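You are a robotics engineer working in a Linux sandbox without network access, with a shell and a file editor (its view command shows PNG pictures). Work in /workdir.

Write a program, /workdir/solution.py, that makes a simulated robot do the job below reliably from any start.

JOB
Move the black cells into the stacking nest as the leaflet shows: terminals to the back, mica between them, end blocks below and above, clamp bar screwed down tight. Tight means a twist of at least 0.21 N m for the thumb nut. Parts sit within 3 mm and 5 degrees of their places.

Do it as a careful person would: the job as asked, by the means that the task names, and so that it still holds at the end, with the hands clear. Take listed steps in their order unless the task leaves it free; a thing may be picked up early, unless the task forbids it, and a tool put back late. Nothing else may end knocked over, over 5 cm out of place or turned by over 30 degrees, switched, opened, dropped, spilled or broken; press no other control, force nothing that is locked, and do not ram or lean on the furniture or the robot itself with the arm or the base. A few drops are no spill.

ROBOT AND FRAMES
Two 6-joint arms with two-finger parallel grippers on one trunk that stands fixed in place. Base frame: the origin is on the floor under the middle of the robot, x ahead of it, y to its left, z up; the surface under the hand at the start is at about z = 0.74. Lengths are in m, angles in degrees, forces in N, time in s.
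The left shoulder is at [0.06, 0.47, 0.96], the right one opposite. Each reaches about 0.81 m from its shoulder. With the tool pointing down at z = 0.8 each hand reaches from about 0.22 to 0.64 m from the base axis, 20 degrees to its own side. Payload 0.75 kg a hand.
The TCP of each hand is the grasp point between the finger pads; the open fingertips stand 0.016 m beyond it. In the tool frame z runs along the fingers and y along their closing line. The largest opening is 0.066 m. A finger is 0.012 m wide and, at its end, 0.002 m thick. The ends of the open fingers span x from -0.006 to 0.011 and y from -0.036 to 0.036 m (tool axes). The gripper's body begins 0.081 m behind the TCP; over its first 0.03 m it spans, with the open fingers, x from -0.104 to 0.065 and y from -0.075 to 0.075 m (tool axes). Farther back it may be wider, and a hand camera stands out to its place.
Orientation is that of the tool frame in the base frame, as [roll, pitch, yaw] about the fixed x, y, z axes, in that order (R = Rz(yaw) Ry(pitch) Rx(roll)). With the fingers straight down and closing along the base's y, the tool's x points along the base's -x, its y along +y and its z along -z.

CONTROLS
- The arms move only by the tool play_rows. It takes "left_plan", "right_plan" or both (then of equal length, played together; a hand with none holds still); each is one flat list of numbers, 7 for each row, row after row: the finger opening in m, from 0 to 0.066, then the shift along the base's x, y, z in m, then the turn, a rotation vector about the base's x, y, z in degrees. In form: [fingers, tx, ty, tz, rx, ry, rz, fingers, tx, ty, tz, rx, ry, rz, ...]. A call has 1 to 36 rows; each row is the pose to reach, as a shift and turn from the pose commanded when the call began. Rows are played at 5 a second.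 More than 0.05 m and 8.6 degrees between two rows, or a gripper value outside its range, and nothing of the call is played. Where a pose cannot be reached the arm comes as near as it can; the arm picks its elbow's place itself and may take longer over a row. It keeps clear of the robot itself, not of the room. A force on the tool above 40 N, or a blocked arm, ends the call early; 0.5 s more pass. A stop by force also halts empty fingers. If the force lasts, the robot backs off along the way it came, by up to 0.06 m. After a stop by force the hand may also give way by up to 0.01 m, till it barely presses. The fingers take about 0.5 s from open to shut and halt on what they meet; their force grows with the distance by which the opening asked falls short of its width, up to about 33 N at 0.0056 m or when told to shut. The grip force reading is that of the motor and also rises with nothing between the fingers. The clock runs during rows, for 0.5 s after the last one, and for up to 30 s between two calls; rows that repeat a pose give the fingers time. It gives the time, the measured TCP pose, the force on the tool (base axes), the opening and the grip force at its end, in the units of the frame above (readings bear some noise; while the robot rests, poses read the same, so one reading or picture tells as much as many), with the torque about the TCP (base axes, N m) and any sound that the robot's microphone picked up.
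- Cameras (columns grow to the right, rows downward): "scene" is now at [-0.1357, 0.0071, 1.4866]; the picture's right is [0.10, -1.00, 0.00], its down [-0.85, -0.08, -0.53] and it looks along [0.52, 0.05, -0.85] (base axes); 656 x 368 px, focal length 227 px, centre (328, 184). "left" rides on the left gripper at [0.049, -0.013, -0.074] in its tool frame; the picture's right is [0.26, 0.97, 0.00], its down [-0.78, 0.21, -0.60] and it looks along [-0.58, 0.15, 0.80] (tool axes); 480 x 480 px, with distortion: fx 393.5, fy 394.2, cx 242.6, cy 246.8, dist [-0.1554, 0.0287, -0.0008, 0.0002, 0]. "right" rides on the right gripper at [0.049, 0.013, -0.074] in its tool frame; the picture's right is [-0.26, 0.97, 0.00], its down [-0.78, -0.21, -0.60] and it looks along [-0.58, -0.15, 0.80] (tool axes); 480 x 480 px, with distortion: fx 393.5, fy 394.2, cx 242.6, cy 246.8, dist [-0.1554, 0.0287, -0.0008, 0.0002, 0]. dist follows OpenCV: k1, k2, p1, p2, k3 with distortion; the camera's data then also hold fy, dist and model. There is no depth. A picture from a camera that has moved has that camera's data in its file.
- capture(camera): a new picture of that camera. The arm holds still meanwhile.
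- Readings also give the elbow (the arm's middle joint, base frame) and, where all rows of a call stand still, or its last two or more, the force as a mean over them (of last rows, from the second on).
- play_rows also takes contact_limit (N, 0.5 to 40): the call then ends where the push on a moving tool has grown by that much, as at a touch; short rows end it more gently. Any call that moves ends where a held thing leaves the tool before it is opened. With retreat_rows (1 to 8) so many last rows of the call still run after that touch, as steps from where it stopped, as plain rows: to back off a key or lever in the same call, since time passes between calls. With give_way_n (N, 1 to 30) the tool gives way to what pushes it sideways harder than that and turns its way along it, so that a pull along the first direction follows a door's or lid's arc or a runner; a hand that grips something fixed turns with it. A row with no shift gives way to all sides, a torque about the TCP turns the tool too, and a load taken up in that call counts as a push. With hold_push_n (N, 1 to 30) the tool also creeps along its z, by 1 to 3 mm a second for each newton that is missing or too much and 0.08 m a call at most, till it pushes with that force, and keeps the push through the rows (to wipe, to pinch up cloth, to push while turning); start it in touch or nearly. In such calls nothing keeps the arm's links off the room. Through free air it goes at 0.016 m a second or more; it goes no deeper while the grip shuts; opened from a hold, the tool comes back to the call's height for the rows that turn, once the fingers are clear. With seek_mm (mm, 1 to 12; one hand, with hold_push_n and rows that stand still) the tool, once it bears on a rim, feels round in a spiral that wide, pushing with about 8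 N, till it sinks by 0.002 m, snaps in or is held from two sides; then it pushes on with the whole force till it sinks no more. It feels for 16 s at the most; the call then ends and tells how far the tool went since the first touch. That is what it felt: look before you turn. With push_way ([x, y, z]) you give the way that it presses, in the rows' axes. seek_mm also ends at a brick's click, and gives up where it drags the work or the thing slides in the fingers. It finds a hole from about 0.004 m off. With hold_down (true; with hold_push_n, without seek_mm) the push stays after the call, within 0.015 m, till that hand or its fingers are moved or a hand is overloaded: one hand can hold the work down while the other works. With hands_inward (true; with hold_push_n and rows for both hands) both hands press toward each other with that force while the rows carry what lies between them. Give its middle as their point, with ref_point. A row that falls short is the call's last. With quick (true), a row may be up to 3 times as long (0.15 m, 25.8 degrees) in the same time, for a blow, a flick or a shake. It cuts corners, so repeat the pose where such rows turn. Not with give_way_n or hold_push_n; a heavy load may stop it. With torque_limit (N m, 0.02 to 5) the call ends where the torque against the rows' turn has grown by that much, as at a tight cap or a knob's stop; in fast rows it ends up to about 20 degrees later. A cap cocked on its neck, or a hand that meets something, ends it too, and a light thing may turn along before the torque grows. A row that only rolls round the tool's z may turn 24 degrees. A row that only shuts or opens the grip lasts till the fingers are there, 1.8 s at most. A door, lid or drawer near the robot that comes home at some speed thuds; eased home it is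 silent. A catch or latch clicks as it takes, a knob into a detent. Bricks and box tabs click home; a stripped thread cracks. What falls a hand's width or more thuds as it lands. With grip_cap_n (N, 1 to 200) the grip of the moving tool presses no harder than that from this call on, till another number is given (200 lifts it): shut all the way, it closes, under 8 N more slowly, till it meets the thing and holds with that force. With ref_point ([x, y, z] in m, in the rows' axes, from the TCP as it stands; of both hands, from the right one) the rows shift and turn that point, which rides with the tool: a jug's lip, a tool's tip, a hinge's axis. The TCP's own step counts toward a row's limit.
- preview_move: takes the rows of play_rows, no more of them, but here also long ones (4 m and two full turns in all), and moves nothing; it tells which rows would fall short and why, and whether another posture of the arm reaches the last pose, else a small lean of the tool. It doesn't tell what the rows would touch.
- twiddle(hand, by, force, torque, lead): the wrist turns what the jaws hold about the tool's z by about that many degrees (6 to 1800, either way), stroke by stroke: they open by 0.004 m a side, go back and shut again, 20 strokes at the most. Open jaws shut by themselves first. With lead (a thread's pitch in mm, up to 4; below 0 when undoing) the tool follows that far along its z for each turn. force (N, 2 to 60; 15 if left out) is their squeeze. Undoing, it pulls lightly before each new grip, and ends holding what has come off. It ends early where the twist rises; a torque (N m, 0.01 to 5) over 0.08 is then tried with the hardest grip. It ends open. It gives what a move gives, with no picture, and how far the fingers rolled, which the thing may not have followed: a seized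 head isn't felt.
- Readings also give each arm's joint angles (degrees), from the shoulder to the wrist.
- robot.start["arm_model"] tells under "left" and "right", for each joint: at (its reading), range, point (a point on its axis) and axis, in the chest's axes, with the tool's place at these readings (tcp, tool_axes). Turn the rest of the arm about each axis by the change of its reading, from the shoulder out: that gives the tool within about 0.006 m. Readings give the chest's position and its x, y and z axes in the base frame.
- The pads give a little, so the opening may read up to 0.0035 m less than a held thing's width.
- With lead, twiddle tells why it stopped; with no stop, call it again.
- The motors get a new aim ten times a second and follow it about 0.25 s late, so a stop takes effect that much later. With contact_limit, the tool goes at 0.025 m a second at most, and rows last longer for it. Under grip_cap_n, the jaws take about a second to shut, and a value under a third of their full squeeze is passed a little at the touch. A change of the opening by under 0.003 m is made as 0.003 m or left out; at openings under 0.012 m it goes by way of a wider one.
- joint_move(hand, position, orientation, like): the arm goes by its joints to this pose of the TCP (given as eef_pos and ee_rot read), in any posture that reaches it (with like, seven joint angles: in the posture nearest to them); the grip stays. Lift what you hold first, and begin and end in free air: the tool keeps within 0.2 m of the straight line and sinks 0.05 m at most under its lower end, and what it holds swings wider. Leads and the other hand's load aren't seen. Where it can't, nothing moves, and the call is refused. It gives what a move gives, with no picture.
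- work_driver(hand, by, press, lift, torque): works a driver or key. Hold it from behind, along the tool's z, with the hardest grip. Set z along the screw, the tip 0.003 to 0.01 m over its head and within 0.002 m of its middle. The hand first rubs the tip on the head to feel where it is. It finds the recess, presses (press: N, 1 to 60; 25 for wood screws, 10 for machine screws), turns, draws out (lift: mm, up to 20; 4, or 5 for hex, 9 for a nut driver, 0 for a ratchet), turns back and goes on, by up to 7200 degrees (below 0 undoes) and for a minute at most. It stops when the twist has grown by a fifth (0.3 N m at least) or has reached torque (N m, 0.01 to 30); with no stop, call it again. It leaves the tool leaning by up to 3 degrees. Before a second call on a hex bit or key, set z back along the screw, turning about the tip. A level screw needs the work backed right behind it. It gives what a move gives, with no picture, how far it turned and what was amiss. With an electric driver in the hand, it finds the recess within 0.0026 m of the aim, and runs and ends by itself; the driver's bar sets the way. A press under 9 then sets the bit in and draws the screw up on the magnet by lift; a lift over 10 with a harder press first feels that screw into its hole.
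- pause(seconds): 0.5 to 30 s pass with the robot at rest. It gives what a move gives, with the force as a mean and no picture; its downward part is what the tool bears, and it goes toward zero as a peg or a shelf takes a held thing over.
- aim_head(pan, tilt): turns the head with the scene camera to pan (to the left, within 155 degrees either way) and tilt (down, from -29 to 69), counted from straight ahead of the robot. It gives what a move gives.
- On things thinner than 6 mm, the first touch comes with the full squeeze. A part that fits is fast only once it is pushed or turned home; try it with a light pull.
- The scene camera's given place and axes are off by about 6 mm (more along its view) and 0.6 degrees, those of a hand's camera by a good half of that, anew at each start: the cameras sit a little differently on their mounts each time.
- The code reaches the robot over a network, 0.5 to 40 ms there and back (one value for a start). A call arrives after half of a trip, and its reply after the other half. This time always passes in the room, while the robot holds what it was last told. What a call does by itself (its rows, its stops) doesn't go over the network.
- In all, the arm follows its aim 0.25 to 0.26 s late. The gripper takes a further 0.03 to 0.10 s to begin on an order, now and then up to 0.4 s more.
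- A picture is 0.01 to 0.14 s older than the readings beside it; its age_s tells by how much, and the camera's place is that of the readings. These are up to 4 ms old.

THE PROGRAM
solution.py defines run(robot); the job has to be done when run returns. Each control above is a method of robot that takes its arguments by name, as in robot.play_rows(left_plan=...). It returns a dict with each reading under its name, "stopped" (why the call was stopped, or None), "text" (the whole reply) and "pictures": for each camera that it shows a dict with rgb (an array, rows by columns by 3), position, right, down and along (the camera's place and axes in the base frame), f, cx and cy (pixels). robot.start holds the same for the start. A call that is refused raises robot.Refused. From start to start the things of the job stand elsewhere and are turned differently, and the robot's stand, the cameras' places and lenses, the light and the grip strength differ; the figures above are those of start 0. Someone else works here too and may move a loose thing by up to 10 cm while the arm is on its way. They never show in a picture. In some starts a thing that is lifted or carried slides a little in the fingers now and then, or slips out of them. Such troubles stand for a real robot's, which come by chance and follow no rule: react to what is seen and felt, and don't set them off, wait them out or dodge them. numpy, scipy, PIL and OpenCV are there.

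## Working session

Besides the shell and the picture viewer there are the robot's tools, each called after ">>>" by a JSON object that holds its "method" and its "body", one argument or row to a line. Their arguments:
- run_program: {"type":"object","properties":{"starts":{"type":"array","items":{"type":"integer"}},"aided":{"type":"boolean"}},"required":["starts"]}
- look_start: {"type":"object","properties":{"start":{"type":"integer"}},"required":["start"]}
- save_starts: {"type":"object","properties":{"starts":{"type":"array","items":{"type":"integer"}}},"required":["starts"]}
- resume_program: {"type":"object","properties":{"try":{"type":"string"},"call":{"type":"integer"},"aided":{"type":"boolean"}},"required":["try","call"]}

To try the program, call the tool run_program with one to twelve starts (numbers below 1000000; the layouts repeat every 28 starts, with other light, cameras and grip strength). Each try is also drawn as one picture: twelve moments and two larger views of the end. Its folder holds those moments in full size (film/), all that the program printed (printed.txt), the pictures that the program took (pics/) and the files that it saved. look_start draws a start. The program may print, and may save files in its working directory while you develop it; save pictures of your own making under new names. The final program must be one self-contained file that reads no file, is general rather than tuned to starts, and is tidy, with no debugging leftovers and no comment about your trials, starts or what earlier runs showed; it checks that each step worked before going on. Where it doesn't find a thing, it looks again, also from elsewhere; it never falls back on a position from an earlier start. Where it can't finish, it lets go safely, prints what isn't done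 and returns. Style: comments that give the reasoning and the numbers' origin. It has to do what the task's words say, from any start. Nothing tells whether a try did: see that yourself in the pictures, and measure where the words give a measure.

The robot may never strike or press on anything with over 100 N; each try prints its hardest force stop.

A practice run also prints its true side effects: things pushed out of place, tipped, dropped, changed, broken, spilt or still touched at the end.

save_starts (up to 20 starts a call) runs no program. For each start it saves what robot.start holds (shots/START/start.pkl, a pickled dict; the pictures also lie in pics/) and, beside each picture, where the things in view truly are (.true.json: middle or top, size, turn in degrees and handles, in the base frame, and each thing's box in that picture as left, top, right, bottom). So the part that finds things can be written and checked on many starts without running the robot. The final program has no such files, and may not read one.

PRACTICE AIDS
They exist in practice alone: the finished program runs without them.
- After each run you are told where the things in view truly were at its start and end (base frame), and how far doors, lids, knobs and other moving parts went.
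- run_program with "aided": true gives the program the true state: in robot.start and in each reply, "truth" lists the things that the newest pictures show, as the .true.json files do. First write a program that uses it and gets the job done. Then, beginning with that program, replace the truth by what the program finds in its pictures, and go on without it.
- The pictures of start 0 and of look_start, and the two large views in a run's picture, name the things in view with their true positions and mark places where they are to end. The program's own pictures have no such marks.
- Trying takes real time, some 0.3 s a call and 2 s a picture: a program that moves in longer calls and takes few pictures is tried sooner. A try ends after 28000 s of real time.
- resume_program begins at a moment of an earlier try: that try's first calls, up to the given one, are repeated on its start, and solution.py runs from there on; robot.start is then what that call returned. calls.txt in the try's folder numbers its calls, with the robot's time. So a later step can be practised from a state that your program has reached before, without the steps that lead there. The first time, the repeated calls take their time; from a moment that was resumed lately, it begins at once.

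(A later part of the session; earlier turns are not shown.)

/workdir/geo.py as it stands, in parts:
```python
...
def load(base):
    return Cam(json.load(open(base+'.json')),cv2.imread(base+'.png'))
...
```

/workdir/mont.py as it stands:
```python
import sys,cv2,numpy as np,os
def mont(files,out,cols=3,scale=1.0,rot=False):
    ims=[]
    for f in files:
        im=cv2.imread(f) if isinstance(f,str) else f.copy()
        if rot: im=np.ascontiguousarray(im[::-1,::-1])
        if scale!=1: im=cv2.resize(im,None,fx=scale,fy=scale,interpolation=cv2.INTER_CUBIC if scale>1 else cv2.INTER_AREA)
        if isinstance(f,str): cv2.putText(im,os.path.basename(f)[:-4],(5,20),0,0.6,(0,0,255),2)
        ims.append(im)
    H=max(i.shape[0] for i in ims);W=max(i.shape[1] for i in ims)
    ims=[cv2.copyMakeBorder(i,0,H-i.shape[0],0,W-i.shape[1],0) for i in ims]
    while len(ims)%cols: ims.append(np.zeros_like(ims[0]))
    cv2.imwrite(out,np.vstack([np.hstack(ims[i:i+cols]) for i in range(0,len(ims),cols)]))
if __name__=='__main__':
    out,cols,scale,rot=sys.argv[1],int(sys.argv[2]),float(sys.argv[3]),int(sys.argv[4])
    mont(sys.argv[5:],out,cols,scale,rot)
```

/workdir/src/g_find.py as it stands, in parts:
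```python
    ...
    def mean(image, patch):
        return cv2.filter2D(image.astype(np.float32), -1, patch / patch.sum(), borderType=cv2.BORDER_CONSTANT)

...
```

View /workdir/tmp/m.png

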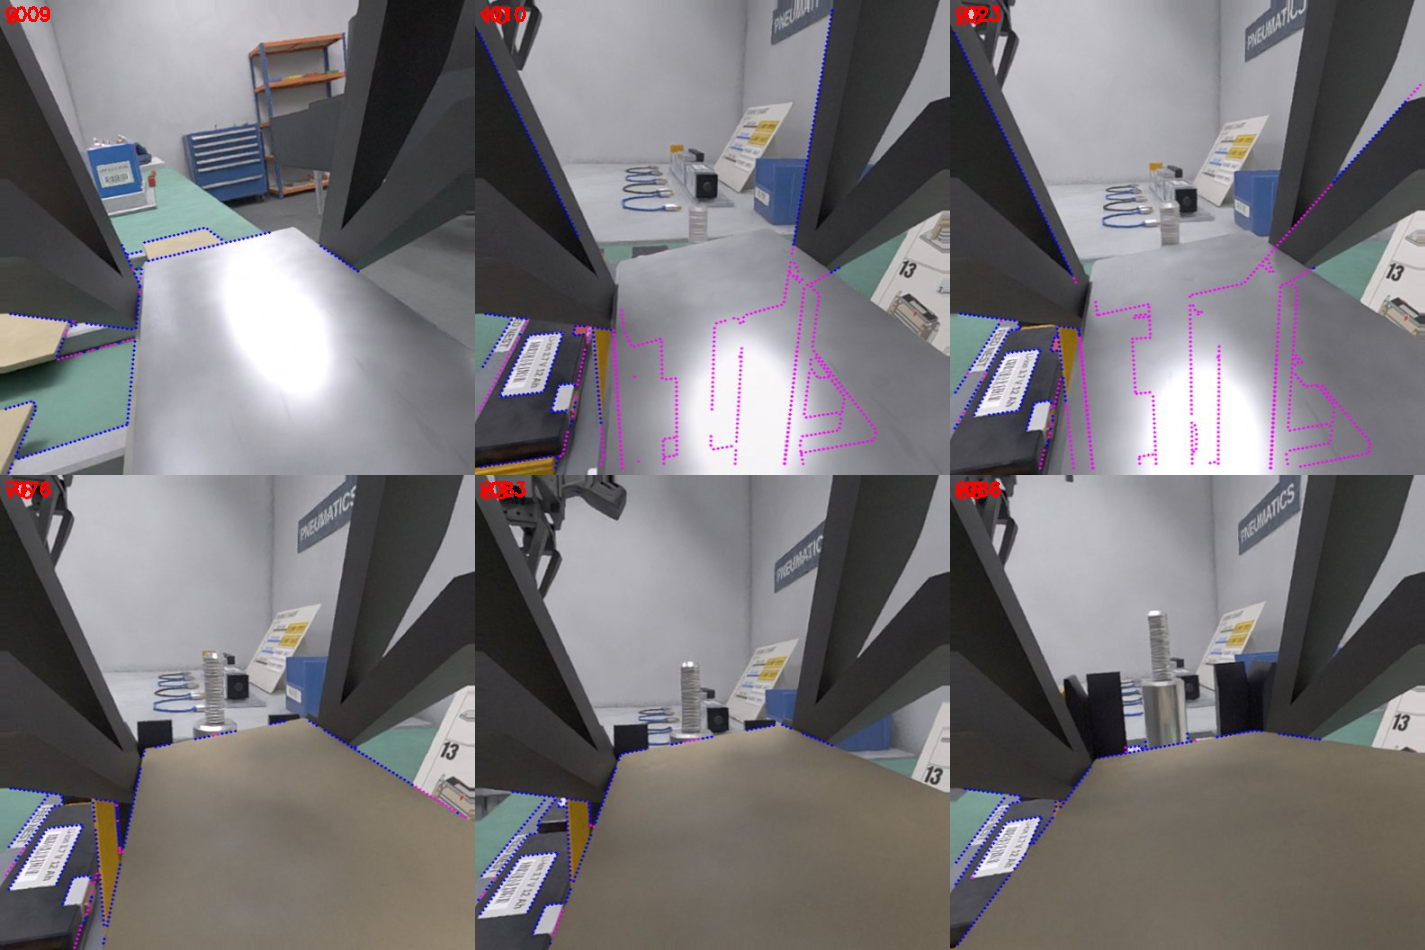

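```bash
cd /workdir; cat > st1.py <<'EOF'
import sys,re,glob
for f in sorted(sum([glob.glob(f'/workdir/runs/{a}*/printed.txt') for a in sys.argv[1:]],[])):
    print('==',f.split('/')[-2]); cur=None; out=[]
    for i,l in enumerate(open(f)):
        l=l.strip()
        if l.startswith('take '): w=l.split(); kind,arm=w[1],w[2]
        if l.startswith('opening'): cur=dict(i=i+1,kind=kind,arm=arm,held=None,seat=None,ev=''); out.append(cur)
        if cur is None: continue
        if l.startswith('held') and cur['held'] is None: cur['held']=' '.join(l.split()[1:7])
        if l.startswith('to seat') and cur['seat'] is None:
            v=re.findall(r'-?\d+\.?\d*|inf',l); cur['seat']=f'c{v[0]} z{v[3]} t{v[5]}'
        if l.startswith('caught'): cur['ev']+='c'
        if 'passed its limit' in l: cur['ev']+='F'
        if l.startswith('release'): cur['ev']+=' OK'
        if l.startswith('lay '): cur['ev']+=' lay'
        if l.startswith('Trouble'): cur['ev']+=' T:'+l[9:40]; cur=None
    for c in out: print(c['i'],c['kind'],c['arm'][0],c['held'],'|',c['seat'],'|',c['ev'])
EOF
python3 st1.py 017_start3 017_start13
```

```text
== 017_start13
80 block l lean25.9 tilt0.1 yaw0.1 x-0.2 al-42.0 d-7.8 | c1. z33.1 t0.0 |  OK
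103 cell l lean19.9 tilt0.9 yaw178.5 x2.4 al37.1 d-4.5 | c0.6 z49.0 t0.0 |  OK
125 mica l lean30.4 tilt-0.3 yaw-0.8 x-0.2 al-32.7 d-3.0 | c0.8 z56.2 t4.0 |  OK
154 cell l lean8.8 tilt1.0 yaw0.9 x1.5 al-27.6 d-2.5 | c0. z59.0 t0.0 |  OK
177 mica r lean45.2 tilt-1.0 yaw-1.5 x-0.3 al-60.1 d-6.5 | c1.7 z80.8 t12.0 | ccccccccc T:the mica doesn't go into its se
329 mica r lean44.8 tilt-0.7 yaw-1.3 x-0.2 al-59.1 d-4.1 | c1.4 z78.5 t12.0 | cF T:stopped while backing out: stop
410 mica r lean44.7 tilt-0.9 yaw-1.1 x0.2 al-59.3 d-5.4 | c1.5 z79.8 t12.0 | ccc lay
459 mica l lean1.0 tilt0.0 yaw-177.2 x0.2 al21.5 d-1.9 | c0. z68.0 t0.0 |  OK
481 cell l lean0.9 tilt2.6 yaw-0.2 x-1.0 al-11.8 d-4.5 | c0. z76.0 t0.0 | c OK
510 mica r lean24.1 tilt0.4 yaw179.5 x-0.1 al-13.0 d-4.3 | c1.2 z94.8 t-12.0 | c lay
538 mica l lean-5.5 tilt-0.1 yaw-179.9 x0.2 al9.3 d-7.0 | c0. z90.5 t0.0 |  OK
559 cell l lean-0.1 tilt1.5 yaw0.4 x-0.9 al0.4 d-3.7 | c0. z93.0 t0.0 |  OK
581 mica r lean-30.1 tilt-0.6 yaw-179.7 x-0.2 al-12.5 d-3.0 | c0.9 z111.0 t12.0 |  OK
604 cell l lean-0.0 tilt1.0 yaw0.1 x-0.8 al-0.8 d-3.2 | c0. z110.0 t0.0 |  OK
625 mica r lean-35.9 tilt-0.0 yaw0.6 x0.1 al13.0 d-2.5 | c0.3 z124.3 t-4.0 |  OK
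649 cell l lean-3.4 tilt1.5 yaw-0.0 x-1.0 al0.4 d-4.3 | c0. z127.0 t0.0 |  OK
674 block r lean38.5 tilt1.3 yaw176.3 x0.1 al-4.7 d-1.5 | c0.4 z140.0 t0.0 | c T:no place to lay the block down
730 block r lean36.7 tilt-0.4 yaw-0.2 x0.3 al25.2 d-6.3 | c0. z143.5 t0.0 |  OK
764 bar l lean-0.8 tilt-0.2 yaw0.2 x-0.3 al-3.3 d-1.0 | c0. z152.0 t0.0 |  OK
789 nut l lean0.8 tilt0.2 yaw0.6 x-0.3 al1.9 d-0.9 | c0. z175.5 t0.0 |  OK
838 nut l lean-16.5 tilt0.6 yaw0.2 x-0.1 al1.0 d-2.8 | c0. z175.5 t0.0 |  OK T:a nut doesn't get tight
== 017_start3
78 nut l lean18.0 tilt0.1 yaw-0.7 x-0.2 al2.6 d-7.0 | None |  lay
95 block l lean32.2 tilt1.6 yaw-0.4 x-0.6 al8.9 d-5.4 | cinf z28.0 t0.0 |  lay
110 block l lean35.7 tilt-0.8 yaw-179.8 x0.8 al62.0 d-0.7 | cinf z28.0 t0.0 |  lay
125 block l lean34.9 tilt-0.2 yaw179.6 x0.8 al59.0 d-0.5 | c0.8 z29.0 t0.0 | cFccFcFccccFcFc T:the block doesn't go into its s
320 block l lean34.0 tilt-0.8 yaw2.3 x4.2 al-72.4 d-5.2 | cinf z28.0 t0.0 |  lay
337 block l lean24.0 tilt3.8 yaw-179.1 x1.2 al29.4 d3.0 | c1.1 z29.0 t0.0 |  OK
361 cell l lean27.6 tilt1.3 yaw-0.3 x1.3 al-49.5 d-4.7 | c0. z42.6 t0.0 |  OK
387 mica r lean29.6 tilt-0.9 yaw179.1 x0.1 al41.5 d-0.5 | c2. z58.6 t-16.0 |  lay
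411 mica r lean39.5 tilt-0.2 yaw179.9 x0.0 al60.7 d2.7 | c2. z55.9 t-12.0 |  T:no place to lay the mica down
489 mica r lean42.0 tilt0.5 yaw-179.6 x-0.1 al60.4 d-3.5 | c1.6 z59.6 t-8.0 | ccFcc T:the mica doesn't go into its se
607 mica r lean41.9 tilt0.1 yaw179.0 x-0.0 al60.1 d-5.3 | c1.6 z61.2 t-8.0 | cccccc lay
691 mica r lean42.2 tilt-0.1 yaw180.0 x-0.1 al58.2 d-3.4 | c1.1 z59.3 t-8.0 | cFcc lay
747 mica r lean42.6 tilt0.2 yaw0.7 x0.2 al-62.6 d-1.6 | cinf z49.5 t0.0 |  lay
762 mica r lean41.8 tilt0.3 yaw-179.6 x-0.1 al56.2 d-3.6 | c0.8 z59.7 t-8.0 | cc lay T:the mica didn't get to its seat
865 mica r None | None |  T:stopped while lifting the mica:
936 mica r lean41.7 tilt-0.5 yaw-0.4 x0.1 al-58.1 d-3.6 | c1.1 z61.0 t12.0 | c OK
973 cell l lean26.8 tilt0.7 yaw1.0 x1.4 al-47.1 d-5.0 | c0. z59.6 t0.0 |  OK
1003 mica r lean29.7 tilt0.2 yaw179.2 x-0.0 al42.0 d-3.8 | c1.8 z79.3 t-16.0 |  lay T:the fingers didn't get down bes
1091 mica r lean44.9 tilt0.2 yaw179.9 x-0.0 al58.5 d-2.5 | c0.8 z73.9 t-4.0 | Fcccccc lay
1181 mica r lean44.9 tilt-0.1 yaw178.6 x-0.1 al58.9 d-5.0 | c0.9 z76.3 t-4.0 | ccc OK
1244 cell l lean-6.3 tilt-0.2 yaw178.7 x-0.1 al10.5 d-4.9 | c0.1 z76.0 t0.0 |  OK
1267 mica r lean-18.1 tilt-0.3 yaw-179.8 x-0.1 al7.2 d-4.2 | c1.3 z94.1 t12.0 | c lay
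1293 mica r lean-17.9 tilt0.4 yaw-0.3 x0.0 al-8.2 d-5.8 | c1.3 z95.5 t-12.0 |  OK
1318 cell l None | None |  T:stopped while lifting the cell:
1369 cell l lean-12.4 tilt0.9 yaw-179.1 x0.2 al6.6 d-3.3 | c0. z93.0 t0.0 |  OK
1390 mica r lean-27.4 tilt-0.3 yaw-179.7 x-0.1 al-6.5 d-3.2 | c0.6 z109.2 t8.0 | c OK
1429 cell l lean-16.2 tilt1.5 yaw179.8 x0.2 al-1.1 d-3.6 | c0. z110.0 t0.0 |  OK
1452 mica r lean-35.9 tilt-0.0 yaw-179.9 x-0.1 al-12.4 d-5.1 | c0.1 z125.1 t0.0 | c OK
1489 cell l lean18.6 tilt2.2 yaw0.4 x-0.7 al-0.5 d-4.7 | c0. z127.2 t0.0 |  OK
1510 block r lean39.0 tilt0.3 yaw179.0 x0.1 al0.0 d2.1 | c0.3 z143.0 t0.0 |  T:no place to lay the block down
1545 block r lean38.8 tilt-0.9 yaw-0.4 x0.1 al31.6 d-0.4 | c0.3 z143.0 t0.0 | ccccccccc T:the block doesn't go into its s
1676 block r lean41.9 tilt-0.7 yaw-0.9 x0.0 al33.6 d-0.6 | c0.6 z147.0 t0.0 | cccc T:the block doesn't go into its s
1771 block r lean45.7 tilt-0.3 yaw0.6 x0.7 al32.1 d0.4 | c0.6 z147.0 t0.0 |  OK
1801 bar l lean18.1 tilt0.3 yaw179.9 x0.4 al-1.0 d-1.9 | c0. z152.0 t0.0 |  OK
1826 nut l lean0.4 tilt-1.9 yaw0.5 x-0.1 al-0.2 d-2.5 | c0. z175.5 t0.0 |  OK
1884 nut r lean-12.7 tilt-0.0 yaw-0.1 x-0.1 al-1.3 d-2.6 | c0. z175.5 t0.0 |  OK
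```

```bash
cd /workdir; sed -n '1503,1517p;1538,1585p' runs/017_start3/printed.txt | cut -c1-170; echo; sed -n '668,703p' runs/017_start13/printed.txt | cut -c1-170
```

```text
    rests [-0.2, 0.1, 124.7, -1.1, -1.1, -0.3] 0.75
CHECKPOINT 12 call 1311 t=2047.2,2011.7 cpu=337
  look359 c1314 right fix 22/38 d=[ 0.5 -1.2  1.2 -0.2 -0.3  0.2] | 90/93 d=[-1.4  3.  -1.  -1.  -0.1 -0.8]
    take block right lean40.0 tilt0.0 yaw153.0 x0.0 al-0.0 d-1.5 off [ 5.  21.1 36.   6.2  1.5  1.2]
  look360 c1316 right fix 26/40 d=[ 0.1 -0.4 -0.5 -0.   0.1 -0.1] | 82/82 d=[ 0.1 -0.3 -0.1  0.1 -0.2 -0.1]
    take block right lean40.0 tilt0.0 yaw153.0 x0.0 al-0.0 d-1.4 off [ 1.8  1.5 19.3  0.2  0.3  0.4]
    at grip [ 3.9  1.2  3.9  0.  -1.   0.1] touch True F[-3.7, -1.7, 1.6] T[-0.04, -0.12, 0.0] 
    opening 0.0518 29.7
  look361 c1322 right fix 22/39 d=[-0.1 -0.   0.   0.   0.  -0. ] | 85/99 d=[ 0.4  0.1  0.5 -0.9 -1.3 -0.6]
    held lean39.0 tilt0.3 yaw179.0 x0.1 al0.0 d2.1 at [190.1, -197.2, 26.3, -0.4, -0.4, -25.8] 0.0518
    to seat [0.3] [0.0, 0.0, 143.0, 0.0, 0.0, 0.0]
  look362 c1324 right fix 103/231 d=[-0.9  1.2 -0.7  0.3  0.1  0.2] | 98/144 d=[-6.1 -2.1  0.7  2.1 -6.2 -2.5]
    held lean97.8 tilt-2.1 yaw-177.5 x-2.2 al0.3 d-3.9 at [-0.2, 6.5, 167.0, -58.8, -3.2, -0.1] 0.0515
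    to seat [inf] [0.0, 0.0, 139.0, 0.0, 0.0, 0.0]
Trouble: no place to lay the block down
  look367 c1339 right fix 104/115 d=[ 0.1  0.5  1.5  0.2 -0.2  0.1] | 52/70 d=[ 4.8  2.3 -0.3 -2.1  1.  -1.1]
CHECKPOINT 12 call 1339 t=2112.2,2122.3 cpu=351
  look368 c1341 right fix 22/33 d=[ 0.1 -1.2  0.4 -0.3 -0.3  0.3] | 132/132 d=[ 0.5 -0.9 -1.2  0.1  0.3  1.2]
    take block right lean39.0 tilt0.0 yaw0.0 x0.0 al30.0 d-1.5 off [ 1.2  4.5 30.3  0.1  0.8  0.9]
  look369 c1344 right fix 20/31 d=[-0.1 -0.2 -0.2 -0.   0.  -0. ] | 126/127 d=[ 0.1  0.1  0.  -0.   0.3  0. ]
    take block right lean39.0 tilt0.0 yaw-0.0 x0.0 al30.0 d-1.5 off [ 1.4  0.3 20.1  0.1  0.   0. ]
    at grip [ 1.5 -0.1  0.4  0.  -0.4 -0.2] touch True F[-5.8, -3.5, 3.7] T[0.0, 0.05, 0.07] 
    opening 0.0515 29.8
  look370 c1348 right fix 17/29 d=[ 0.1 -0.2 -0.3 -0.   0.  -0. ] | 128/169 d=[-1.8  0.1  1.9  0.4 -0.6 -0.9]
    held lean38.8 tilt-0.9 yaw-0.4 x0.1 al31.6 d-0.4 at [200.3, -187.3, 15.1, 1.3, -0.6, 154.3] 0.0515
    to seat [0.3] [0.0, 0.0, 143.0, 0.0, 0.0, 180.0]
  look371 c1350 right fix 140/195 d=[-0.6  0.7 -0.4  0.2  0.3 -0.1] | 79/127 d=[ 0.7 -0.7  0.5 -0.5  0.9 -0.1]
    held lean39.7 tilt-0.6 yaw-0.8 x0.9 al31.4 d-0.1 at [-4.1, 1.5, 162.4, 0.8, -0.9, -179.4] 0.0515
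  look372 c1354 right fix 143/193 d=[-0.3  0.9 -0.5  0.  -0.   0. ] | 79/126 d=[-0.1 -0.   0.1 -0.1 -0.1  0.2]
    held lean39.6 tilt-0.4 yaw-0.7 x1.0 al31.5 d-0.1 at [-2.3, -0.3, 155.7, 0.3, -0.8, -179.9] 0.0515
  look373 c1356 right fix 164/215 d=[ 0.   0.1  0.1  0.   0.  -0. ] | 85/126 d=[ 0.3  0.   0.7  0.3  0.4 -0.1]
    held lean40.0 tilt-0.7 yaw-0.6 x0.8 al31.7 d0.4 at [-0.6, -0.1, 164.2, 0.5, 0.3, 179.8] 0.0515
      lower [ 0.8  2.   7.3  0.3 -0.8 -0.1] F[0.4, 2.0, 0.9] T[-0.13, 0.05, 0.05] 
      lower [-0.   2.3  6.8  0.6 -0.4  0. ] F[0.0, 1.4, 0.8] T[-0.09, -0.07, -0.08] 
      lower [-0.   2.3  6.8  0.7 -0.4  0.1] F[0.8, 1.9, 1.0] T[-0.13, -0.01, 0.01] 
      lower [-0.1  2.2  6.7  0.7 -0.4  0.1] F[-2.9, -1.3, 1.1] T[-0.08, -0.03, -0.03] 
      lower [-0.1  2.3  6.6  0.7 -0.4  0.1] F[-2.1, -0.8, 0.2] T[-0.12, -0.06, -0.06] 
  look374 c1362 right fix 149/198 d=[ 0.2 -0.3 -0.2  0.  -0.  -0. ] | 66/97 d=[ 2.4  0.2  2.7 -1.1  7.7 -0.9]
    held lean39.7 tilt0.3 yaw-1.4 x0.6 al31.4 d-0.2 at [-1.5, 1.4, 150.9, -1.0, -0.6, -179.2] 0.0515
    caught [-1.5  1.4  7.9  1.   0.6  0.8]
  look375 c1367 right fix 172/233 d=[ 0.3  0.4  0.4  0.  -0.1  0. ] | 78/129 d=[-0.4 -0.1  0.4  0.7 -0.1 -0.1]
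    held lean39.6 tilt-0.3 yaw-1.0 x0.5 al31.9 d-0.1 at [-1.9, 1.3, 165.2, -0.4, 0.6, 179.9] 0.0515
  look376 c1370 right fix 155/208 d=[-0.1 -0.3  0.  -0.1  0.1 -0. ] | 86/126 d=[-0.3 -0.6  0.3  0.6 -0.3  0.2]
    held lean39.4 tilt-0.6 yaw-0.5 x0.8 al32.3 d0.1 at [-0.8, -0.0, 162.0, -0.1, 0.1, 179.3] 0.0515
      lower [ 0.3  2.4  7.1  0.6 -0.6 -0.1] F[1.0, 1.8, 0.5] T[-0.17, 0.03, 0.05] 
      lower [ 0.2  2.8  6.2  0.6 -0.4  0.1] F[-2.1, -0.2, 0.8] T[-0.06, -0.09, -0.04] 
      lower [ 0.2  2.8  6.2  0.6 -0.4  0.1] F[0.6, 1.7, 1.3] T[-0.12, -0.03, 0.01] 
      lower [ 0.2  2.8  6.2  0.6 -0.3  0.1] F[0.8, 2.2, 2.1] T[-0.17, 0.04, 0.05] 
      lower [ 0.2  2.8  6.   0.7 -0.2  0.2] F[-2.4, 0.1, 1.5] T[-0.13, 0.01, -0.04] 
  look377 c1376 right fix 152/195 d=[-0.1 -0.1 -0.5  0.   0.1 -0. ] | 71/104 d=[ 0.4  0.3 -0.6 -0.8  0.6  0. ]
    held lean40.0 tilt0.1 yaw-1.0 x0.8 al31.6 d-0.4 at [-1.4, 1.8, 149.6, -0.1, -0.5, -179.4] 0.0515
    caught [-1.4  1.8  6.6  0.1  0.5  0.6]
  look378 c1381 right fix 155/206 d=[ 0.3 -0.4  0.8 -0.  -0.1  0. ] | 83/123 d=[ 0.1 -0.3  1.   0.9  0.4 -0. ]
    held lean40.4 tilt-0.7 yaw-0.4 x0.7 al32.2 d0.2 at [-1.7, 0.5, 163.4, 0.6, 0.9, 179.6] 0.0515
      lower [ 0.7  2.6  6.   0.5 -0.5 -0.1] F[1.2, 2.3, 1.6] T[-0.17, 0.04, 0.09] 
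      lower [ 0.8  2.7  5.8  0.6 -0.5 -0. ] F[0.6, 1.8, 2.3] T[-0.19, 0.09, 0.09] 
      lower [ 0.7  2.6  5.6  0.7 -0.5 -0. ] F[-1.4, 1.4, 1.4] T[-0.14, -0.04, -0.06] 
      lower [ 0.7  2.7  5.6  0.7 -0.5  0. ] F[0.2, 2.2, 1.4] T[-0.14, -0.01, 0.01] 
      lower [ 0.7  2.7  5.5  0.7 -0.5  0.1] F[0.2, 2.0, 1.8] T[-0.13, 0.02, 0.04] 
  look379 c1387 right fix 136/213 d=[-0.2  0.8 -0.3  0.  -0.   0. ] | 63/98 d=[ 0.2  0.3 -0.9 -1.2  0.1  0.3]
    held lean40.5 tilt0.4 yaw-1.0 x0.7 al31.4 d-0.4 at [-0.7, 2.5, 149.3, -0.6, -0.6, -179.3] 0.0515
    caught [-0.7  2.5  6.3  0.6  0.6  0.7]
  look380 c1392 right fix 164/220 d=[-0.3 -0.1 -0.5 -0.1  0.1 -0. ] | 82/124 d=[-0.7 -0.8  1.3  0.6  0.1 -0.4]

CHECKPOINT 12 call 589 t=995.7,958.3 cpu=160
  look163 c592 right fix 81/104 d=[ 1.5 -3.2  2.1 -0.1 -0.6  0.2] | 110/118 d=[ 0.8  1.9 -0.6  1.2 -1.6  1.1]
    take block right lean40.0 tilt-0.0 yaw159.8 x-0.4 al0.0 d-2.1 off [ 5.1 23.3 33.4  5.2  1.   4.3]
  look164 c594 right fix 43/72 d=[ 0.  -0.  -0.8  0.1  0.3 -0.1] | 119/125 d=[-0.4 -1.5  0.2 -0.2 -0.3 -0.4]
    take block right lean40.0 tilt0.0 yaw159.8 x-0.3 al0.0 d-2.4 off [ 2.2  0.1 18.4  0.1  0.8  0.3]
    at grip [ 1.7  0.6  1.8  0.1 -0.8  0.2] touch True F[-1.8, -0.6, 4.8] T[0.04, -0.21, -0.04] 
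    opening 0.0522 32.5
  look165 c600 right fix 33/60 d=[-0.  -0.5  0.1 -0.   0.   0. ] | 126/128 d=[-4.9  0.4  1.4 -3.3 -1.5 -2. ]
    held lean38.5 tilt1.3 yaw176.3 x0.1 al-4.7 d-1.5 at [163.3, -205.7, 30.3, -2.0, 12.7, -11.6] 0.0522
    to seat [0.4] [0.0, 0.0, 140.0, 0.0, 0.0, 0.0]
  look166 c602 right fix 98/105 d=[-0.5  0.8  1.   0.2 -0.1  0.1] | 75/84 d=[ 0.6 -0.9  0.8  0.1  0.8  0.3]
    held lean39.3 tilt1.3 yaw176.6 x-0.8 al-4.7 d-0.6 at [-1.5, -1.1, 154.6, -1.6, 0.8, -0.6] 0.0522
  look167 c606 right fix 102/110 d=[-0.1  0.3  0.1  0.   0.  -0. ] | 76/84 d=[ 0.1 -0.   0.1  0.2  0.9  0.2]
    held lean40.2 tilt1.3 yaw176.9 x-0.8 al-4.7 d-0.6 at [-0.9, -2.2, 156.5, -1.7, 0.4, -0.5] 0.0518
  look168 c610 right fix 93/101 d=[-0.  -0.1 -0.  -0.   0.  -0. ] | 70/75 d=[-0.  0. -0.  0. -0.  0.]
    held lean40.2 tilt1.3 yaw176.9 x-0.8 al-4.7 d-0.6 at [0.4, -1.7, 163.0, 0.2, -0.1, -0.3] 0.0518
  look169 c612 right fix 95/96 d=[ 0.   0.1  0.3  0.  -0.  -0. ] | 71/73 d=[-0.  -0.  -0.   0.  -0.1  0. ]
    held lean40.1 tilt1.3 yaw177.0 x-0.8 al-4.7 d-0.6 at [-0.6, -1.1, 166.1, 0.3, -0.3, 0.1] 0.0518
      lower [ 1.4  1.2  6.5  0.8 -0.8  0.3] F[1.7, 0.9, 1.6] T[-0.19, 0.0, 0.15] 
      lower [ 1.5  1.1  4.8  0.5 -1.3  0.6] F[0.4, 3.0, 0.6] T[0.08, -0.09, 0.27] 
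      lower [ 1.5  1.1  4.7  0.5 -1.3  0.5] F[5.4, 6.6, 1.7] T[-0.13, 0.02, 0.36] 
      lower [ 1.4  1.   4.7  0.4 -1.3  0.6] F[0.2, 2.2, -0.1] T[0.02, -0.16, 0.19] 
      lower [ 1.5  1.   5.   0.7 -0.9  0.6] F[2.7, 4.2, 1.2] T[-0.14, -0.14, 0.25] 
  look170 c618 right fix 105/114 d=[-0.3  0.1 -0.2 -0.  -0.  -0. ] | 85/99 d=[-0.7  0.1  0.9 -0.1  3.4  0.7]
    held lean43.5 tilt1.8 yaw177.4 x-0.7 al-5.8 d-0.8 at [0.2, 1.6, 147.4, -2.6, -0.3, -0.1] 0.0518
      lower [ 0.5  1.8  9.5  1.1 -1.5  0.4] F[7.7, 10.4, -1.3] T[-0.18, -0.01, 0.29] 
      lower [ 0.6  1.8  8.3  0.7 -1.   0.7] F[-3.2, -3.6, 0.1] T[-0.03, -0.06, 0.07] 
      lower [ 1.   2.1  6.7  0.9 -1.4  0.5] F[5.0, 6.2, 3.7] T[-0.21, 0.0, 0.37] 
      lower [ 0.9  2.   6.7  0.7 -1.4  0.7] F[1.4, 3.2, 2.2] T[0.17, -0.05, 0.29] 
      lower [ 0.8  1.9  6.8  0.6 -1.4  0.6] F[1.3, 2.6, 1.2] T[0.19, -0.02, 0.26] 
    caught [ 0.2  1.6  4.4 -2.6 -0.3 -0.1]
    to seat [0.6] [0.0, 0.0, 140.0, 0.0, 0.0, 0.0]
  look171 c628 right fix 56/199 d=[-0.   0.1  0.1  0.  -0.   0. ] | 83/123 d=[ -9.6  -0.4  -7.7  -4.1 -10.1  -0.3]
    held lean78.3 tilt0.1 yaw175.9 x-0.4 al-0.2 d-10.7 at [-2.5, 0.7, 172.5, -34.5, 0.5, 1.1] 0.0514
    to seat [inf] [0.0, 0.0, 139.0, 0.0, 0.0, 0.0]
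Trouble: no place to lay the block down
```

```bash
cd /workdir; cat > an5.py <<'EOF'
from dev import *
np.set_printoptions(precision=2)
for run in sys.argv[1:]:
  L=pickle.load(open(f'runs/{run}/log.pkl','rb'))[0]
  for name in('left','right'):
    A=[l for l in L if l['arm']==name]
    print(run,name,len(A))
    for j in range(6):
        rows={}
        for p,l in zip(A,A[1:]):
            if l['stopped'] or not l['free'] or p['stopped']: continue
            d=l['goal'][j]-l['start'][j]; e=l['q'][j]-l['goal'][j]
            if l['way'][j]<0: k='still'
            else: k=('same' if p['way'][j]==l['way'][j] else 'rev')+('S' if abs(d)<1 else 'M' if abs(d)<6 else 'L')
            rows.setdefault(k,[]).append(e*(1 if l['way'][j]!=0 else -1))
        lag=[np.array([l['q'][j]-l['aim'][j] for l in A if l['way'][j]==w and l['free'] and not l['stopped'] and abs(l['goal'][j]-l['start'][j])>1]) for w in (0,1)]
        print(' j',j,' '.join(f'{k}:{np.mean(v):+.2f}±{np.std(v):.2f}({len(v)})' for k,v in sorted(rows.items())),'| lag',' '.join(f'{np.mean(v):+.2f}±{np.std(v):.2f}' for v in lag))
EOF
python3 an5.py 017_start3 017_start13
```

```text
017_start3 left 399
 j 0 revL:+0.01±0.24(57) revM:+0.02±0.22(7) revS:+0.00±0.12(50) sameL:-0.04±0.12(20) sameM:-0.01±0.01(2) sameS:-0.01±0.09(57) still:-0.03±0.07(45) | lag +0.12±0.19 -0.27±0.21
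 j 1 revL:-0.06±0.72(42) revM:-0.10±0.41(21) revS:-0.06±0.46(31) sameL:+0.63±0.83(27) sameM:-0.13±0.29(40) sameS:-0.08±0.30(47) still:+0.03±0.16(30) | lag +1.72±0.66 +0.38±0.68
 j 2 revL:-0.02±0.53(57) revM:+0.16±0.57(11) revS:+0.02±0.34(42) sameL:+0.05±0.39(25) sameM:-0.10±0.38(32) sameS:+0.04±0.27(32) still:+0.06±0.30(39) | lag +0.91±0.58 +0.04±0.47
 j 3 revL:-0.43±0.90(10) revM:+0.13±0.42(28) revS:-0.02±0.32(43) sameL:+0.00±0.45(24) sameM:+0.08±0.45(29) sameS:-0.03±0.31(34) still:+0.00±0.20(70) | lag +0.39±0.71 -0.02±0.45
 j 4 revL:+0.00±0.36(33) revM:+0.07±0.27(24) revS:+0.01±0.32(40) sameL:-0.02±0.33(37) sameM:-0.03±0.32(35) sameS:+0.03±0.31(33) still:-0.01±0.27(36) | lag +0.17±0.30 -0.26±0.28
 j 5 revL:-0.21±0.72(35) revM:+0.06±0.28(25) revS:+0.11±0.46(43) sameL:+0.04±0.37(24) sameM:-0.17±0.33(22) sameS:+0.05±0.34(44) still:+0.01±0.18(45) | lag +0.22±0.44 -0.21±0.56
017_start3 right 831
 j 0 revL:+0.02±0.20(92) revM:+0.06±0.16(22) revS:-0.01±0.16(160) sameL:-0.07±0.13(14) sameM:+0.06±0.11(7) sameS:-0.01±0.20(138) still:+0.01±0.09(71) | lag +0.10±0.18 -0.14±0.19
 j 1 revL:+0.12±0.69(51) revM:-0.29±0.57(38) revS:+0.07±0.48(112) sameL:+0.24±0.94(41) sameM:-0.05±0.46(74) sameS:-0.05±0.28(93) still:+0.10±0.22(95) | lag +1.81±0.92 +0.26±0.81
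 j 2 revL:+0.06±0.76(54) revM:-0.10±0.68(55) revS:+0.08±0.60(91) sameL:+0.25±0.86(48) sameM:-0.17±0.56(68) sameS:+0.04±0.49(94) still:-0.15±0.43(94) | lag +0.69±0.94 -0.22±0.75
 j 3 revL:-0.10±0.46(67) revM:+0.01±0.40(37) revS:+0.02±0.34(122) sameL:-0.18±0.40(31) sameM:+0.03±0.40(40) sameS:+0.10±0.27(75) still:-0.01±0.23(132) | lag +0.03±0.35 -0.41±0.42
 j 4 revL:-0.01±0.64(63) revM:-0.04±0.31(43) revS:+0.06±0.43(117) sameL:-0.03±0.48(32) sameM:-0.02±0.45(71) sameS:+0.02±0.29(61) still:+0.08±0.33(117) | lag +0.38±0.51 -0.09±0.47
 j 5 revL:-0.00±0.41(47) revM:+0.05±0.44(43) revS:+0.02±0.41(127) sameL:-0.23±0.60(47) sameM:-0.07±0.46(35) sameS:+0.05±0.34(105) still:-0.02±0.28(100) | lag +0.44±0.54 -0.14±0.52
017_start13 left 354
 j 0 revL:+0.05±0.21(57) revM:-0.04±0.22(4) revS:-0.04±0.12(38) sameL:-0.20±0.16(2) sameM:+0.02±0.10(13) sameS:-0.04±0.08(52) still:+0.02±0.07(41) | lag +0.11±0.15 -0.15±0.18
 j 1 revL:+0.07±0.44(38) revM:-0.03±0.32(13) revS:-0.17±0.30(33) sameL:+0.63±0.61(10) sameM:-0.05±0.23(37) sameS:-0.04±0.27(53) still:+0.07±0.17(23) | lag +1.59±0.62 +0.33±0.28
 j 2 revL:-0.04±0.53(43) revM:-0.02±0.93(17) revS:-0.02±0.55(28) sameL:+0.13±0.76(15) sameM:-0.02±0.45(44) sameS:+0.04±0.26(34) still:-0.01±0.23(26) | lag +0.96±0.49 +0.13±0.51
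 j 3 revL:-0.07±0.26(24) revM:-0.08±0.21(21) revS:+0.04±0.21(51) sameL:+0.22±0.23(6) sameM:+0.12±0.28(11) sameS:-0.00±0.21(31) still:-0.00±0.15(63) | lag +0.20±0.24 -0.17±0.17
 j 4 revL:+0.05±0.38(33) revM:-0.06±0.43(27) revS:+0.02±0.42(37) sameL:-0.03±0.33(18) sameM:+0.02±0.38(42) sameS:-0.00±0.32(17) still:+0.04±0.29(33) | lag +0.13±0.35 -0.15±0.29
 j 5 revL:+0.01±0.30(51) revM:-0.12±0.35(15) revS:-0.06±0.24(34) sameL:+0.01±0.46(14) sameM:+0.19±0.29(15) sameS:+0.01±0.24(28) still:-0.04±0.19(50) | lag +0.20±0.25 -0.11±0.31
017_start13 right 272
 j 0 revL:+0.01±0.21(33) revM:+0.01±0.08(7) revS:-0.03±0.11(50) sameM:+0.02±0.00(1) sameS:-0.01±0.12(44) still:+0.01±0.07(22) | lag +0.10±0.26 -0.02±0.14
 j 1 revL:+0.06±0.60(24) revM:+0.10±0.38(11) revS:-0.10±0.42(36) sameL:+0.57±1.11(11) sameM:-0.01±0.62(13) sameS:-0.14±0.35(36) still:+0.07±0.25(26) | lag +1.60±0.83 +0.46±0.46
 j 2 revL:-0.10±0.68(20) revM:-0.06±0.80(17) revS:+0.16±0.48(37) sameL:-0.30±0.89(15) sameM:+0.06±0.78(16) sameS:+0.08±0.38(29) still:-0.08±0.76(23) | lag +1.07±0.69 -0.15±0.67
 j 3 revL:-0.07±0.35(17) revM:-0.09±0.16(6) revS:+0.07±0.30(38) sameL:-0.18±0.50(16) sameM:-0.08±0.31(18) sameS:+0.16±0.30(23) still:-0.04±0.25(39) | lag +0.08±0.41 -0.43±0.31
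 j 4 revL:-0.03±0.59(20) revM:+0.05±0.36(17) revS:+0.06±0.43(33) sameL:-0.29±0.40(9) sameM:-0.07±0.35(26) sameS:+0.12±0.37(19) still:-0.06±0.27(33) | lag +0.16±0.73 -0.13±0.31
 j 5 revL:-0.05±0.42(15) revM:-0.08±0.33(12) revS:+0.05±0.37(32) sameL:-0.13±0.53(18) sameM:-0.01±0.38(23) sameS:+0.07±0.29(30) still:-0.02±0.27(27) | lag +0.28±0.38 -0.01±0.54
```

```bash
cd /workdir; cat > an6.py <<'EOF'
from dev import *
np.set_printoptions(precision=2)
run,name,a,b=sys.argv[1],sys.argv[2],int(sys.argv[3]),int(sys.argv[4])
L=pickle.load(open(f'runs/{run}/log.pkl','rb'))[0]
A=[l for l in L if l['arm']==name]
for i,(p,l) in list(enumerate(zip(A,A[1:])))[a:b]:
    s=' '.join(f"{l['aim'][j]-p['aim'][j]:+6.2f}>{l['q'][j]-l['start'][j]:+6.2f}[{l['q'][j]-l['aim'][j]:+.2f}]" for j in range(6))
    print(f"{i} t{l['t']:.0f} {'F' if l['free'] else '-'}{'S' if l['stopped'] else ' '}{(l['held'] or '-')[0]}",s, int(l['q'][1]),int(l['q'][2]))
EOF
python3 an6.py 017_start13 left 0 60
```

```text
0 t36 F - -33.70>-33.93[-0.11] +25.36>+25.27[+0.30] -18.86>-17.69[+0.97]  +0.71> +0.72[-0.13]  +4.40> +3.71[-0.37]  +1.30> +0.26[-0.53] 18 87
1 t40 F - +29.65>+29.65[-0.10]  +9.53> +9.61[+0.42] -18.19>-18.41[+0.76]  +3.36> +3.38[-0.07]  +6.11> +6.42[-0.01]  -3.17> -2.53[+0.10] 28 68
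2 t45 F - -60.86>-60.56[+0.20] -11.12>-10.02[+1.63] +18.50>+17.69[-0.16]  -0.55> -0.57[-0.03]  -7.86> -7.81[+0.09]  -2.42> -2.37[+0.10] 18 86
3 t47 F -  -5.64> -5.55[+0.22] +18.35>+17.12[+0.40] -26.95>-26.21[+0.62]  -0.41> -0.33[+0.06]  +8.88> +8.65[-0.06]  +0.50> +0.63[+0.09] 35 60
4 t53 F - +70.46>+69.75[-0.53] -41.65>-41.32[+0.79] +45.72>+45.39[+0.29]  -3.08> -2.99[+0.16] -11.51>-11.47[+0.03]  +3.52> +3.26[-0.22] -5 105
5 t70 F - -73.71>-73.29[-0.11] +75.40>+74.93[+0.32] -66.83>-66.74[+0.37]  -9.59> -9.88[-0.14] -35.03>-34.80[+0.25] +26.63>+27.08[+0.23] 69 38
6 t71 F -  +0.66> +0.51[-0.27]  +1.90> +1.77[+0.17]  -1.75> -0.84[+1.27]  -0.32> +0.11[+0.35]  -0.62> -0.81[+0.24]  +0.00> -0.27[-0.13] 70 38
7 t72 F -  -0.37> -0.03[+0.06]  +0.12> +0.45[+0.50]  -0.41> -1.06[+0.62]  -0.29> -0.45[+0.19]  +0.00> +0.02[+0.26]  +0.01> +0.01[-0.13] 71 36
8 t73 F -  -0.06> -0.00[+0.11]  -0.79> +0.02[+1.31]  +0.79> +0.02[-0.15]  +0.00> -0.13[+0.06]  +0.00> +0.01[+0.27]  +0.17> +0.09[-0.21] 71 36
9 t75 F -  +0.00> +0.02[+0.07]  +2.87> +2.03[+0.51]  +0.00> +0.22[-0.02]  -0.37> -0.46[+0.19]  -1.39> -1.63[+0.21]  +0.73> +1.01[-0.22] 73 37
10 t76 F -  +0.00> +0.00[+0.07]  +0.00> +0.40[+0.91]  -1.14> -0.96[+0.16]  +0.00> +0.11[+0.29]  +0.00> +0.55[+0.76]  +0.00> -0.15[-0.37] 73 36
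11 t77 F -  +0.00> +0.01[+0.08]  -0.80> +0.04[+1.75]  +0.78> -0.03[-0.65]  +0.00> -0.01[+0.29]  +0.02> -0.01[+0.73]  +0.04> +0.02[-0.39] 73 36
12 t80 - b  +0.00> -0.01[+0.06]  -3.33> -2.21[+2.84]  +0.00> +0.83[+0.28]  +1.17> +0.75[-0.07]  +4.13> +3.32[-0.17]  -1.55> -0.88[+0.32] 71 37
13 t86 F b +25.52>+25.34[-0.14] -28.65>-30.77[+0.71] +31.31>+30.83[-0.18] -10.40> -9.82[+0.55]  +5.37> +5.88[+0.40] +29.37>+28.66[-0.46] 40 67
14 t87 F b  -0.43> -0.03[+0.20]  +0.31> +0.22[+0.71]  +0.62> +0.74[-0.23]  -0.46> -0.67[+0.57]  -0.88> -0.99[+0.50]  +0.70> +1.00[-0.38] 41 68
15 t88 F b  -0.08> -0.13[+0.16]  +0.00> +0.01[+0.72]  +0.00> +0.08[-0.16]  +0.00> +0.02[+0.59]  +0.00> -0.13[+0.37]  +0.00> -0.10[-0.49] 41 68
16 t90 - b  +0.39> -0.05[-0.33]  +1.32> +1.07[+0.48]  +1.67> +1.73[-0.14]  -1.07> -1.41[+0.37]  -2.87> -3.29[+0.09]  +1.54> +1.93[-0.23] 42 70
17 t93 - b  -0.06> +0.02[-0.28]  +3.60> +3.42[+0.27]  +2.77> +2.99[+0.12]  -2.34> -2.66[+0.17]  -6.03> -6.30[-0.10]  +3.60> +4.09[+0.11] 45 73
18 t95 - b  +0.00> -0.03[-0.31]  +4.32> +4.32[+0.27]  +1.32> +1.14[-0.06]  -2.75> -2.53[+0.39]  -4.98> -4.80[+0.07]  +3.82> +3.58[-0.12] 49 74
19 t96 - b  +0.00> -0.02[-0.33]  +2.81> +3.06[+0.52]  +0.00> +0.35[+0.29]  -1.82> -1.98[+0.23]  -2.62> -3.02[-0.33]  +2.38> +2.69[+0.18] 53 74
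20 t99 - -  +0.00> +0.00[-0.11]  -2.43> -0.89[+2.10]  +0.00> +0.00[+0.26]  +1.38> +1.45[+0.42]  +1.37> +1.13[-0.19]  -1.39> -1.55[-0.24] 52 74
21 t102 F -  +0.00> +0.13[-0.03] -12.59>-12.82[+1.88]  -8.82> -8.01[+1.04]  +8.80> +8.14[-0.05] +19.74>+19.72[-0.11] -12.89>-12.04[+0.38] 39 66
22 t112 F - +35.80>+35.67[-0.16] -17.87>-19.36[+0.39] +62.42>+61.20[-0.18] +54.46>+54.80[+0.29] -20.24>-20.18[-0.05] -179.47>-180.29[-0.44] 20 127
23 t114 F -  +0.65> +0.14[-0.50]  +2.06> +2.04[+0.39]  +1.20> +1.21[-0.19]  +3.94> +3.61[+0.01]  -3.40> -3.05[+0.23]  -3.61> -3.47[-0.23] 22 129
24 t115 F -  +0.23> +0.30[-0.42]  +0.00> +0.05[+0.45]  +0.00> -0.07[-0.26]  +0.12> -0.10[-0.21]  +0.00> +0.05[+0.28]  +0.00> +0.19[-0.05] 22 128
25 t117 F -  -0.67> -0.13[+0.27]  +4.48> +4.23[+0.16]  +0.00> +0.31[+0.09]  +4.78> +4.78[-0.06]  -3.38> -3.82[-0.22]  -5.42> -4.99[+0.39] 26 129
26 t120 - c  +0.00> -0.04[+0.20]  -9.04> -7.67[+1.57]  -1.31> -0.79[+0.56]  -7.68> -7.85[-0.33]  +6.23> +6.22[-0.21]  +9.54> +9.11[+0.21] 18 128
27 t127 F c -42.87>-43.01[+0.23] +34.66>+33.91[+0.80] -82.58>-83.50[-0.36] -20.00>-19.63[+0.15] +58.81>+59.13[+0.04] -15.15>-14.86[+0.49] 52 44
28 t128 F c  -0.07> -0.07[+0.30]  +0.89> +1.33[+1.16]  -1.62> -1.77[-0.31]  -0.30> -0.50[+0.07]  +0.00> +0.65[+0.55]  -0.06> -0.06[+0.51] 53 43
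29 t129 F c  -0.05> -0.05[+0.30]  -1.16> +0.07[+2.40]  +1.14> +0.55[-0.90]  +0.35> +0.14[-0.15]  -0.07> -0.07[+0.54]  +0.00> -0.16[+0.34] 53 43
30 t132 - c  -0.05> -0.17[+0.23]  +1.51> +0.22[+0.97]  +2.93> +3.27[-0.33]  +0.00> -0.03[-0.12]  -3.72> -3.78[+0.35]  -0.60> -0.62[+0.29] 53 47
31 t136 - c  +0.00> -0.13[+0.18]  +2.61> +2.38[+0.61]  +4.26> +4.13[-0.21]  +0.00> +0.09[+0.03]  -6.99> -6.68[+0.43]  -1.61> -1.82[+0.08] 56 51
32 t138 - c  +0.74> +0.07[-0.48]  +4.07> +3.92[+0.47]  +1.99> +2.35[+0.14]  +0.00> +0.08[+0.11]  -5.87> -6.35[-0.04]  -1.50> -1.58[+0.01] 60 54
33 t141 - -  +0.00> +0.00[-0.19]  -2.80> -0.97[+2.35]  -0.34> -0.34[+0.12]  +0.00> -0.09[-0.04]  +1.46> +1.58[+0.09]  +0.86> +0.72[-0.04] 59 53
34 t144 F -  +0.00> -0.00[-0.13]  -7.57> -7.92[+1.88] -10.87> -9.75[+1.49]  +0.00> -0.14[-0.08] +18.15>+17.44[-0.78]  +4.92> +4.85[-0.16] 51 44
35 t156 F - -10.33>-10.12[+0.08] +25.71>+24.38[+0.55] -15.26>-16.89[-0.14] -34.68>-34.14[+0.46] -46.70>-45.15[+0.77] +176.88>+176.47[-0.56] 75 27
36 t157 F -  +0.00> +0.04[+0.07]  +0.43> +0.40[+0.55]  +1.63> +1.86[+0.02]  -0.24> -0.76[+0.03]  -3.29> -3.63[+0.55]  +1.29> +2.01[+0.05] 76 29
37 t159 F -  -0.14> +0.02[+0.22]  +2.36> +2.67[+0.80]  -1.79> -1.76[+0.13]  +0.00> +0.05[+0.13]  -1.44> -1.29[+0.77]  +0.00> -0.14[-0.16] 78 27
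38 t163 - m  +0.00> -0.01[+0.14]  -4.60> -2.97[+2.55]  +0.66> +0.78[+0.34]  +0.90> +1.19[+0.11]  +3.55> +3.34[-0.30]  -1.71> -1.81[+0.16] 75 28
39 t173 F m  +6.75> +6.44[-0.19] -13.40>-14.76[+1.16]  +5.13> +5.25[+0.49] +42.05>+41.87[-0.04] +54.63>+54.63[-0.18] -180.79>-180.84[+0.02] 60 33
40 t174 F m  +0.00> -0.08[-0.18]  -1.27> -0.25[+1.99]  +1.05> +0.88[+0.62]  -0.41> -0.21[+0.17]  +0.45> +0.44[-0.38]  +0.70> +0.41[-0.28] 60 34
41 t175 F m  +0.17> +0.07[-0.28]  +0.00> -0.03[+1.97]  -0.02> -0.04[+0.60]  -0.11> -0.02[+0.26]  +0.00> +0.38[+0.00]  +0.12> +0.39[-0.01] 60 34
42 t176 F m  +0.00> +0.25[-0.03]  +0.00> -0.03[+1.93]  -0.18> -0.38[+0.40]  +0.00> -0.44[-0.17]  -0.66> -0.60[+0.06]  -0.38> -0.25[+0.12] 60 34
43 t177 F m  -0.49> -0.27[+0.25]  +1.01> +0.21[+0.94]  -0.03> -0.42[+0.35]  +0.32> +0.01[-0.41]  +0.63> +0.57[-0.17]  +0.00> -0.00[+0.13] 60 34
44 t178 F m  -0.04> -0.08[+0.21]  +0.00> +0.06[+0.99]  +0.00> -0.03[+0.32]  +0.20> +0.32[-0.29]  -0.51> -0.37[-0.04]  +0.00> -0.02[+0.11] 60 34
45 t180 - m  -0.01> -0.10[+0.19]  +0.86> +0.53[+0.45]  +2.30> +1.55[-0.07]  -0.85> -0.52[+0.08]  -2.89> -2.46[+0.18]  -1.30> -1.18[+0.22] 60 36
46 t182 - m  +0.00> +0.06[+0.25]  -0.00> +0.10[+0.55]  +0.00> -0.02[-0.08]  +0.00> -0.15[-0.07]  +0.00> +0.02[+0.20]  +0.00> -0.01[+0.21] 60 36
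47 t183 - m  +0.00> -0.03[+0.22]  +0.00> +0.07[+0.62]  -0.00> +0.84[+0.76]  +0.53> +0.19[-0.41]  +0.00> -0.45[-0.25]  +0.00> -0.10[+0.11] 61 37
48 t185 - m  -0.33> -0.39[+0.19]  +3.25> +3.36[+0.63]  +2.62> +2.09[+0.39]  +0.52> +0.62[-0.25]  -4.45> -3.93[+0.21]  -2.64> -2.51[+0.21] 64 39
49 t188 - m  +0.00> +0.01[+0.20]  +3.36> +2.89[+0.16]  +1.52> +1.52[+0.39]  -0.75> -0.45[+0.05]  -4.52> -4.39[+0.33]  -1.85> -1.92[+0.14] 67 40
50 t189 - m  +0.00> -0.03[+0.17]  -0.00> +0.32[+0.49]  +0.00> -0.09[+0.30]  +0.53> +0.07[-0.40]  +0.00> -0.07[+0.27]  +0.00> +0.08[+0.23] 67 40
51 t190 - m  +0.49> +0.00[-0.32]  +0.00> +0.10[+0.58]  +0.00> -0.05[+0.26]  +0.00> +0.10[-0.30]  +0.00> -0.07[+0.20]  +0.00> -0.19[+0.04] 67 40
52 t191 - m  +0.00> -0.02[-0.34]  -0.00> +0.03[+0.61]  +0.00> +0.08[+0.34]  +0.00> -0.01[-0.31]  +0.00> -0.09[+0.11]  +0.00> -0.06[-0.02] 67 40
53 t193 - -  +0.00> +0.10[-0.18]  -2.42> -0.85[+2.19]  -0.30> -0.32[+0.38]  +0.00> -0.14[-0.13]  +1.25> +1.29[-0.23]  +0.59> +0.43[-0.17] 66 40
54 t196 F -  +0.00> +0.12[+0.03]  -5.65> -5.17[+2.50] -11.58>-12.11[+0.09]  +1.95> +1.72[-0.35] +16.00>+16.45[+0.09]  +7.06> +7.56[+0.39] 61 28
55 t206 F - +20.46>+20.23[-0.21] -35.80>-38.07[+0.23] +88.84>+88.61[-0.14] -37.91>-37.28[+0.28] -78.36>-78.26[+0.18] +206.10>+205.43[-0.28] 23 117
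56 t208 F -  -0.95> -0.43[+0.29]  +3.08> +3.34[+0.50]  +0.32> +0.49[+0.01]  -1.09> -1.77[-0.26]  -2.33> -2.83[-0.21]  +1.68> +2.64[+0.47] 26 117
57 t208 F -  -0.05> -0.16[+0.18]  +0.00> +0.00[+0.51]  +0.00> +0.05[+0.05]  +0.60> +0.59[-0.27]  +0.14> +0.00[-0.36]  -0.25> -0.27[+0.46] 26 117
58 t210 F -  +0.50> +0.19[-0.12]  +0.00> +0.03[+0.53]  +0.00> -0.00[+0.05]  +0.00> +0.21[-0.06]  +0.24> +0.53[-0.06]  -0.23> -0.37[+0.33] 26 117
59 t212 F -  +0.22> +0.30[-0.08]  +3.59> +3.35[+0.26]  +0.00> -0.01[+0.08]  -2.57> -2.21[+0.50]  -3.26> -3.15[+0.12]  +2.94> +2.27[-0.57] 30 117
```

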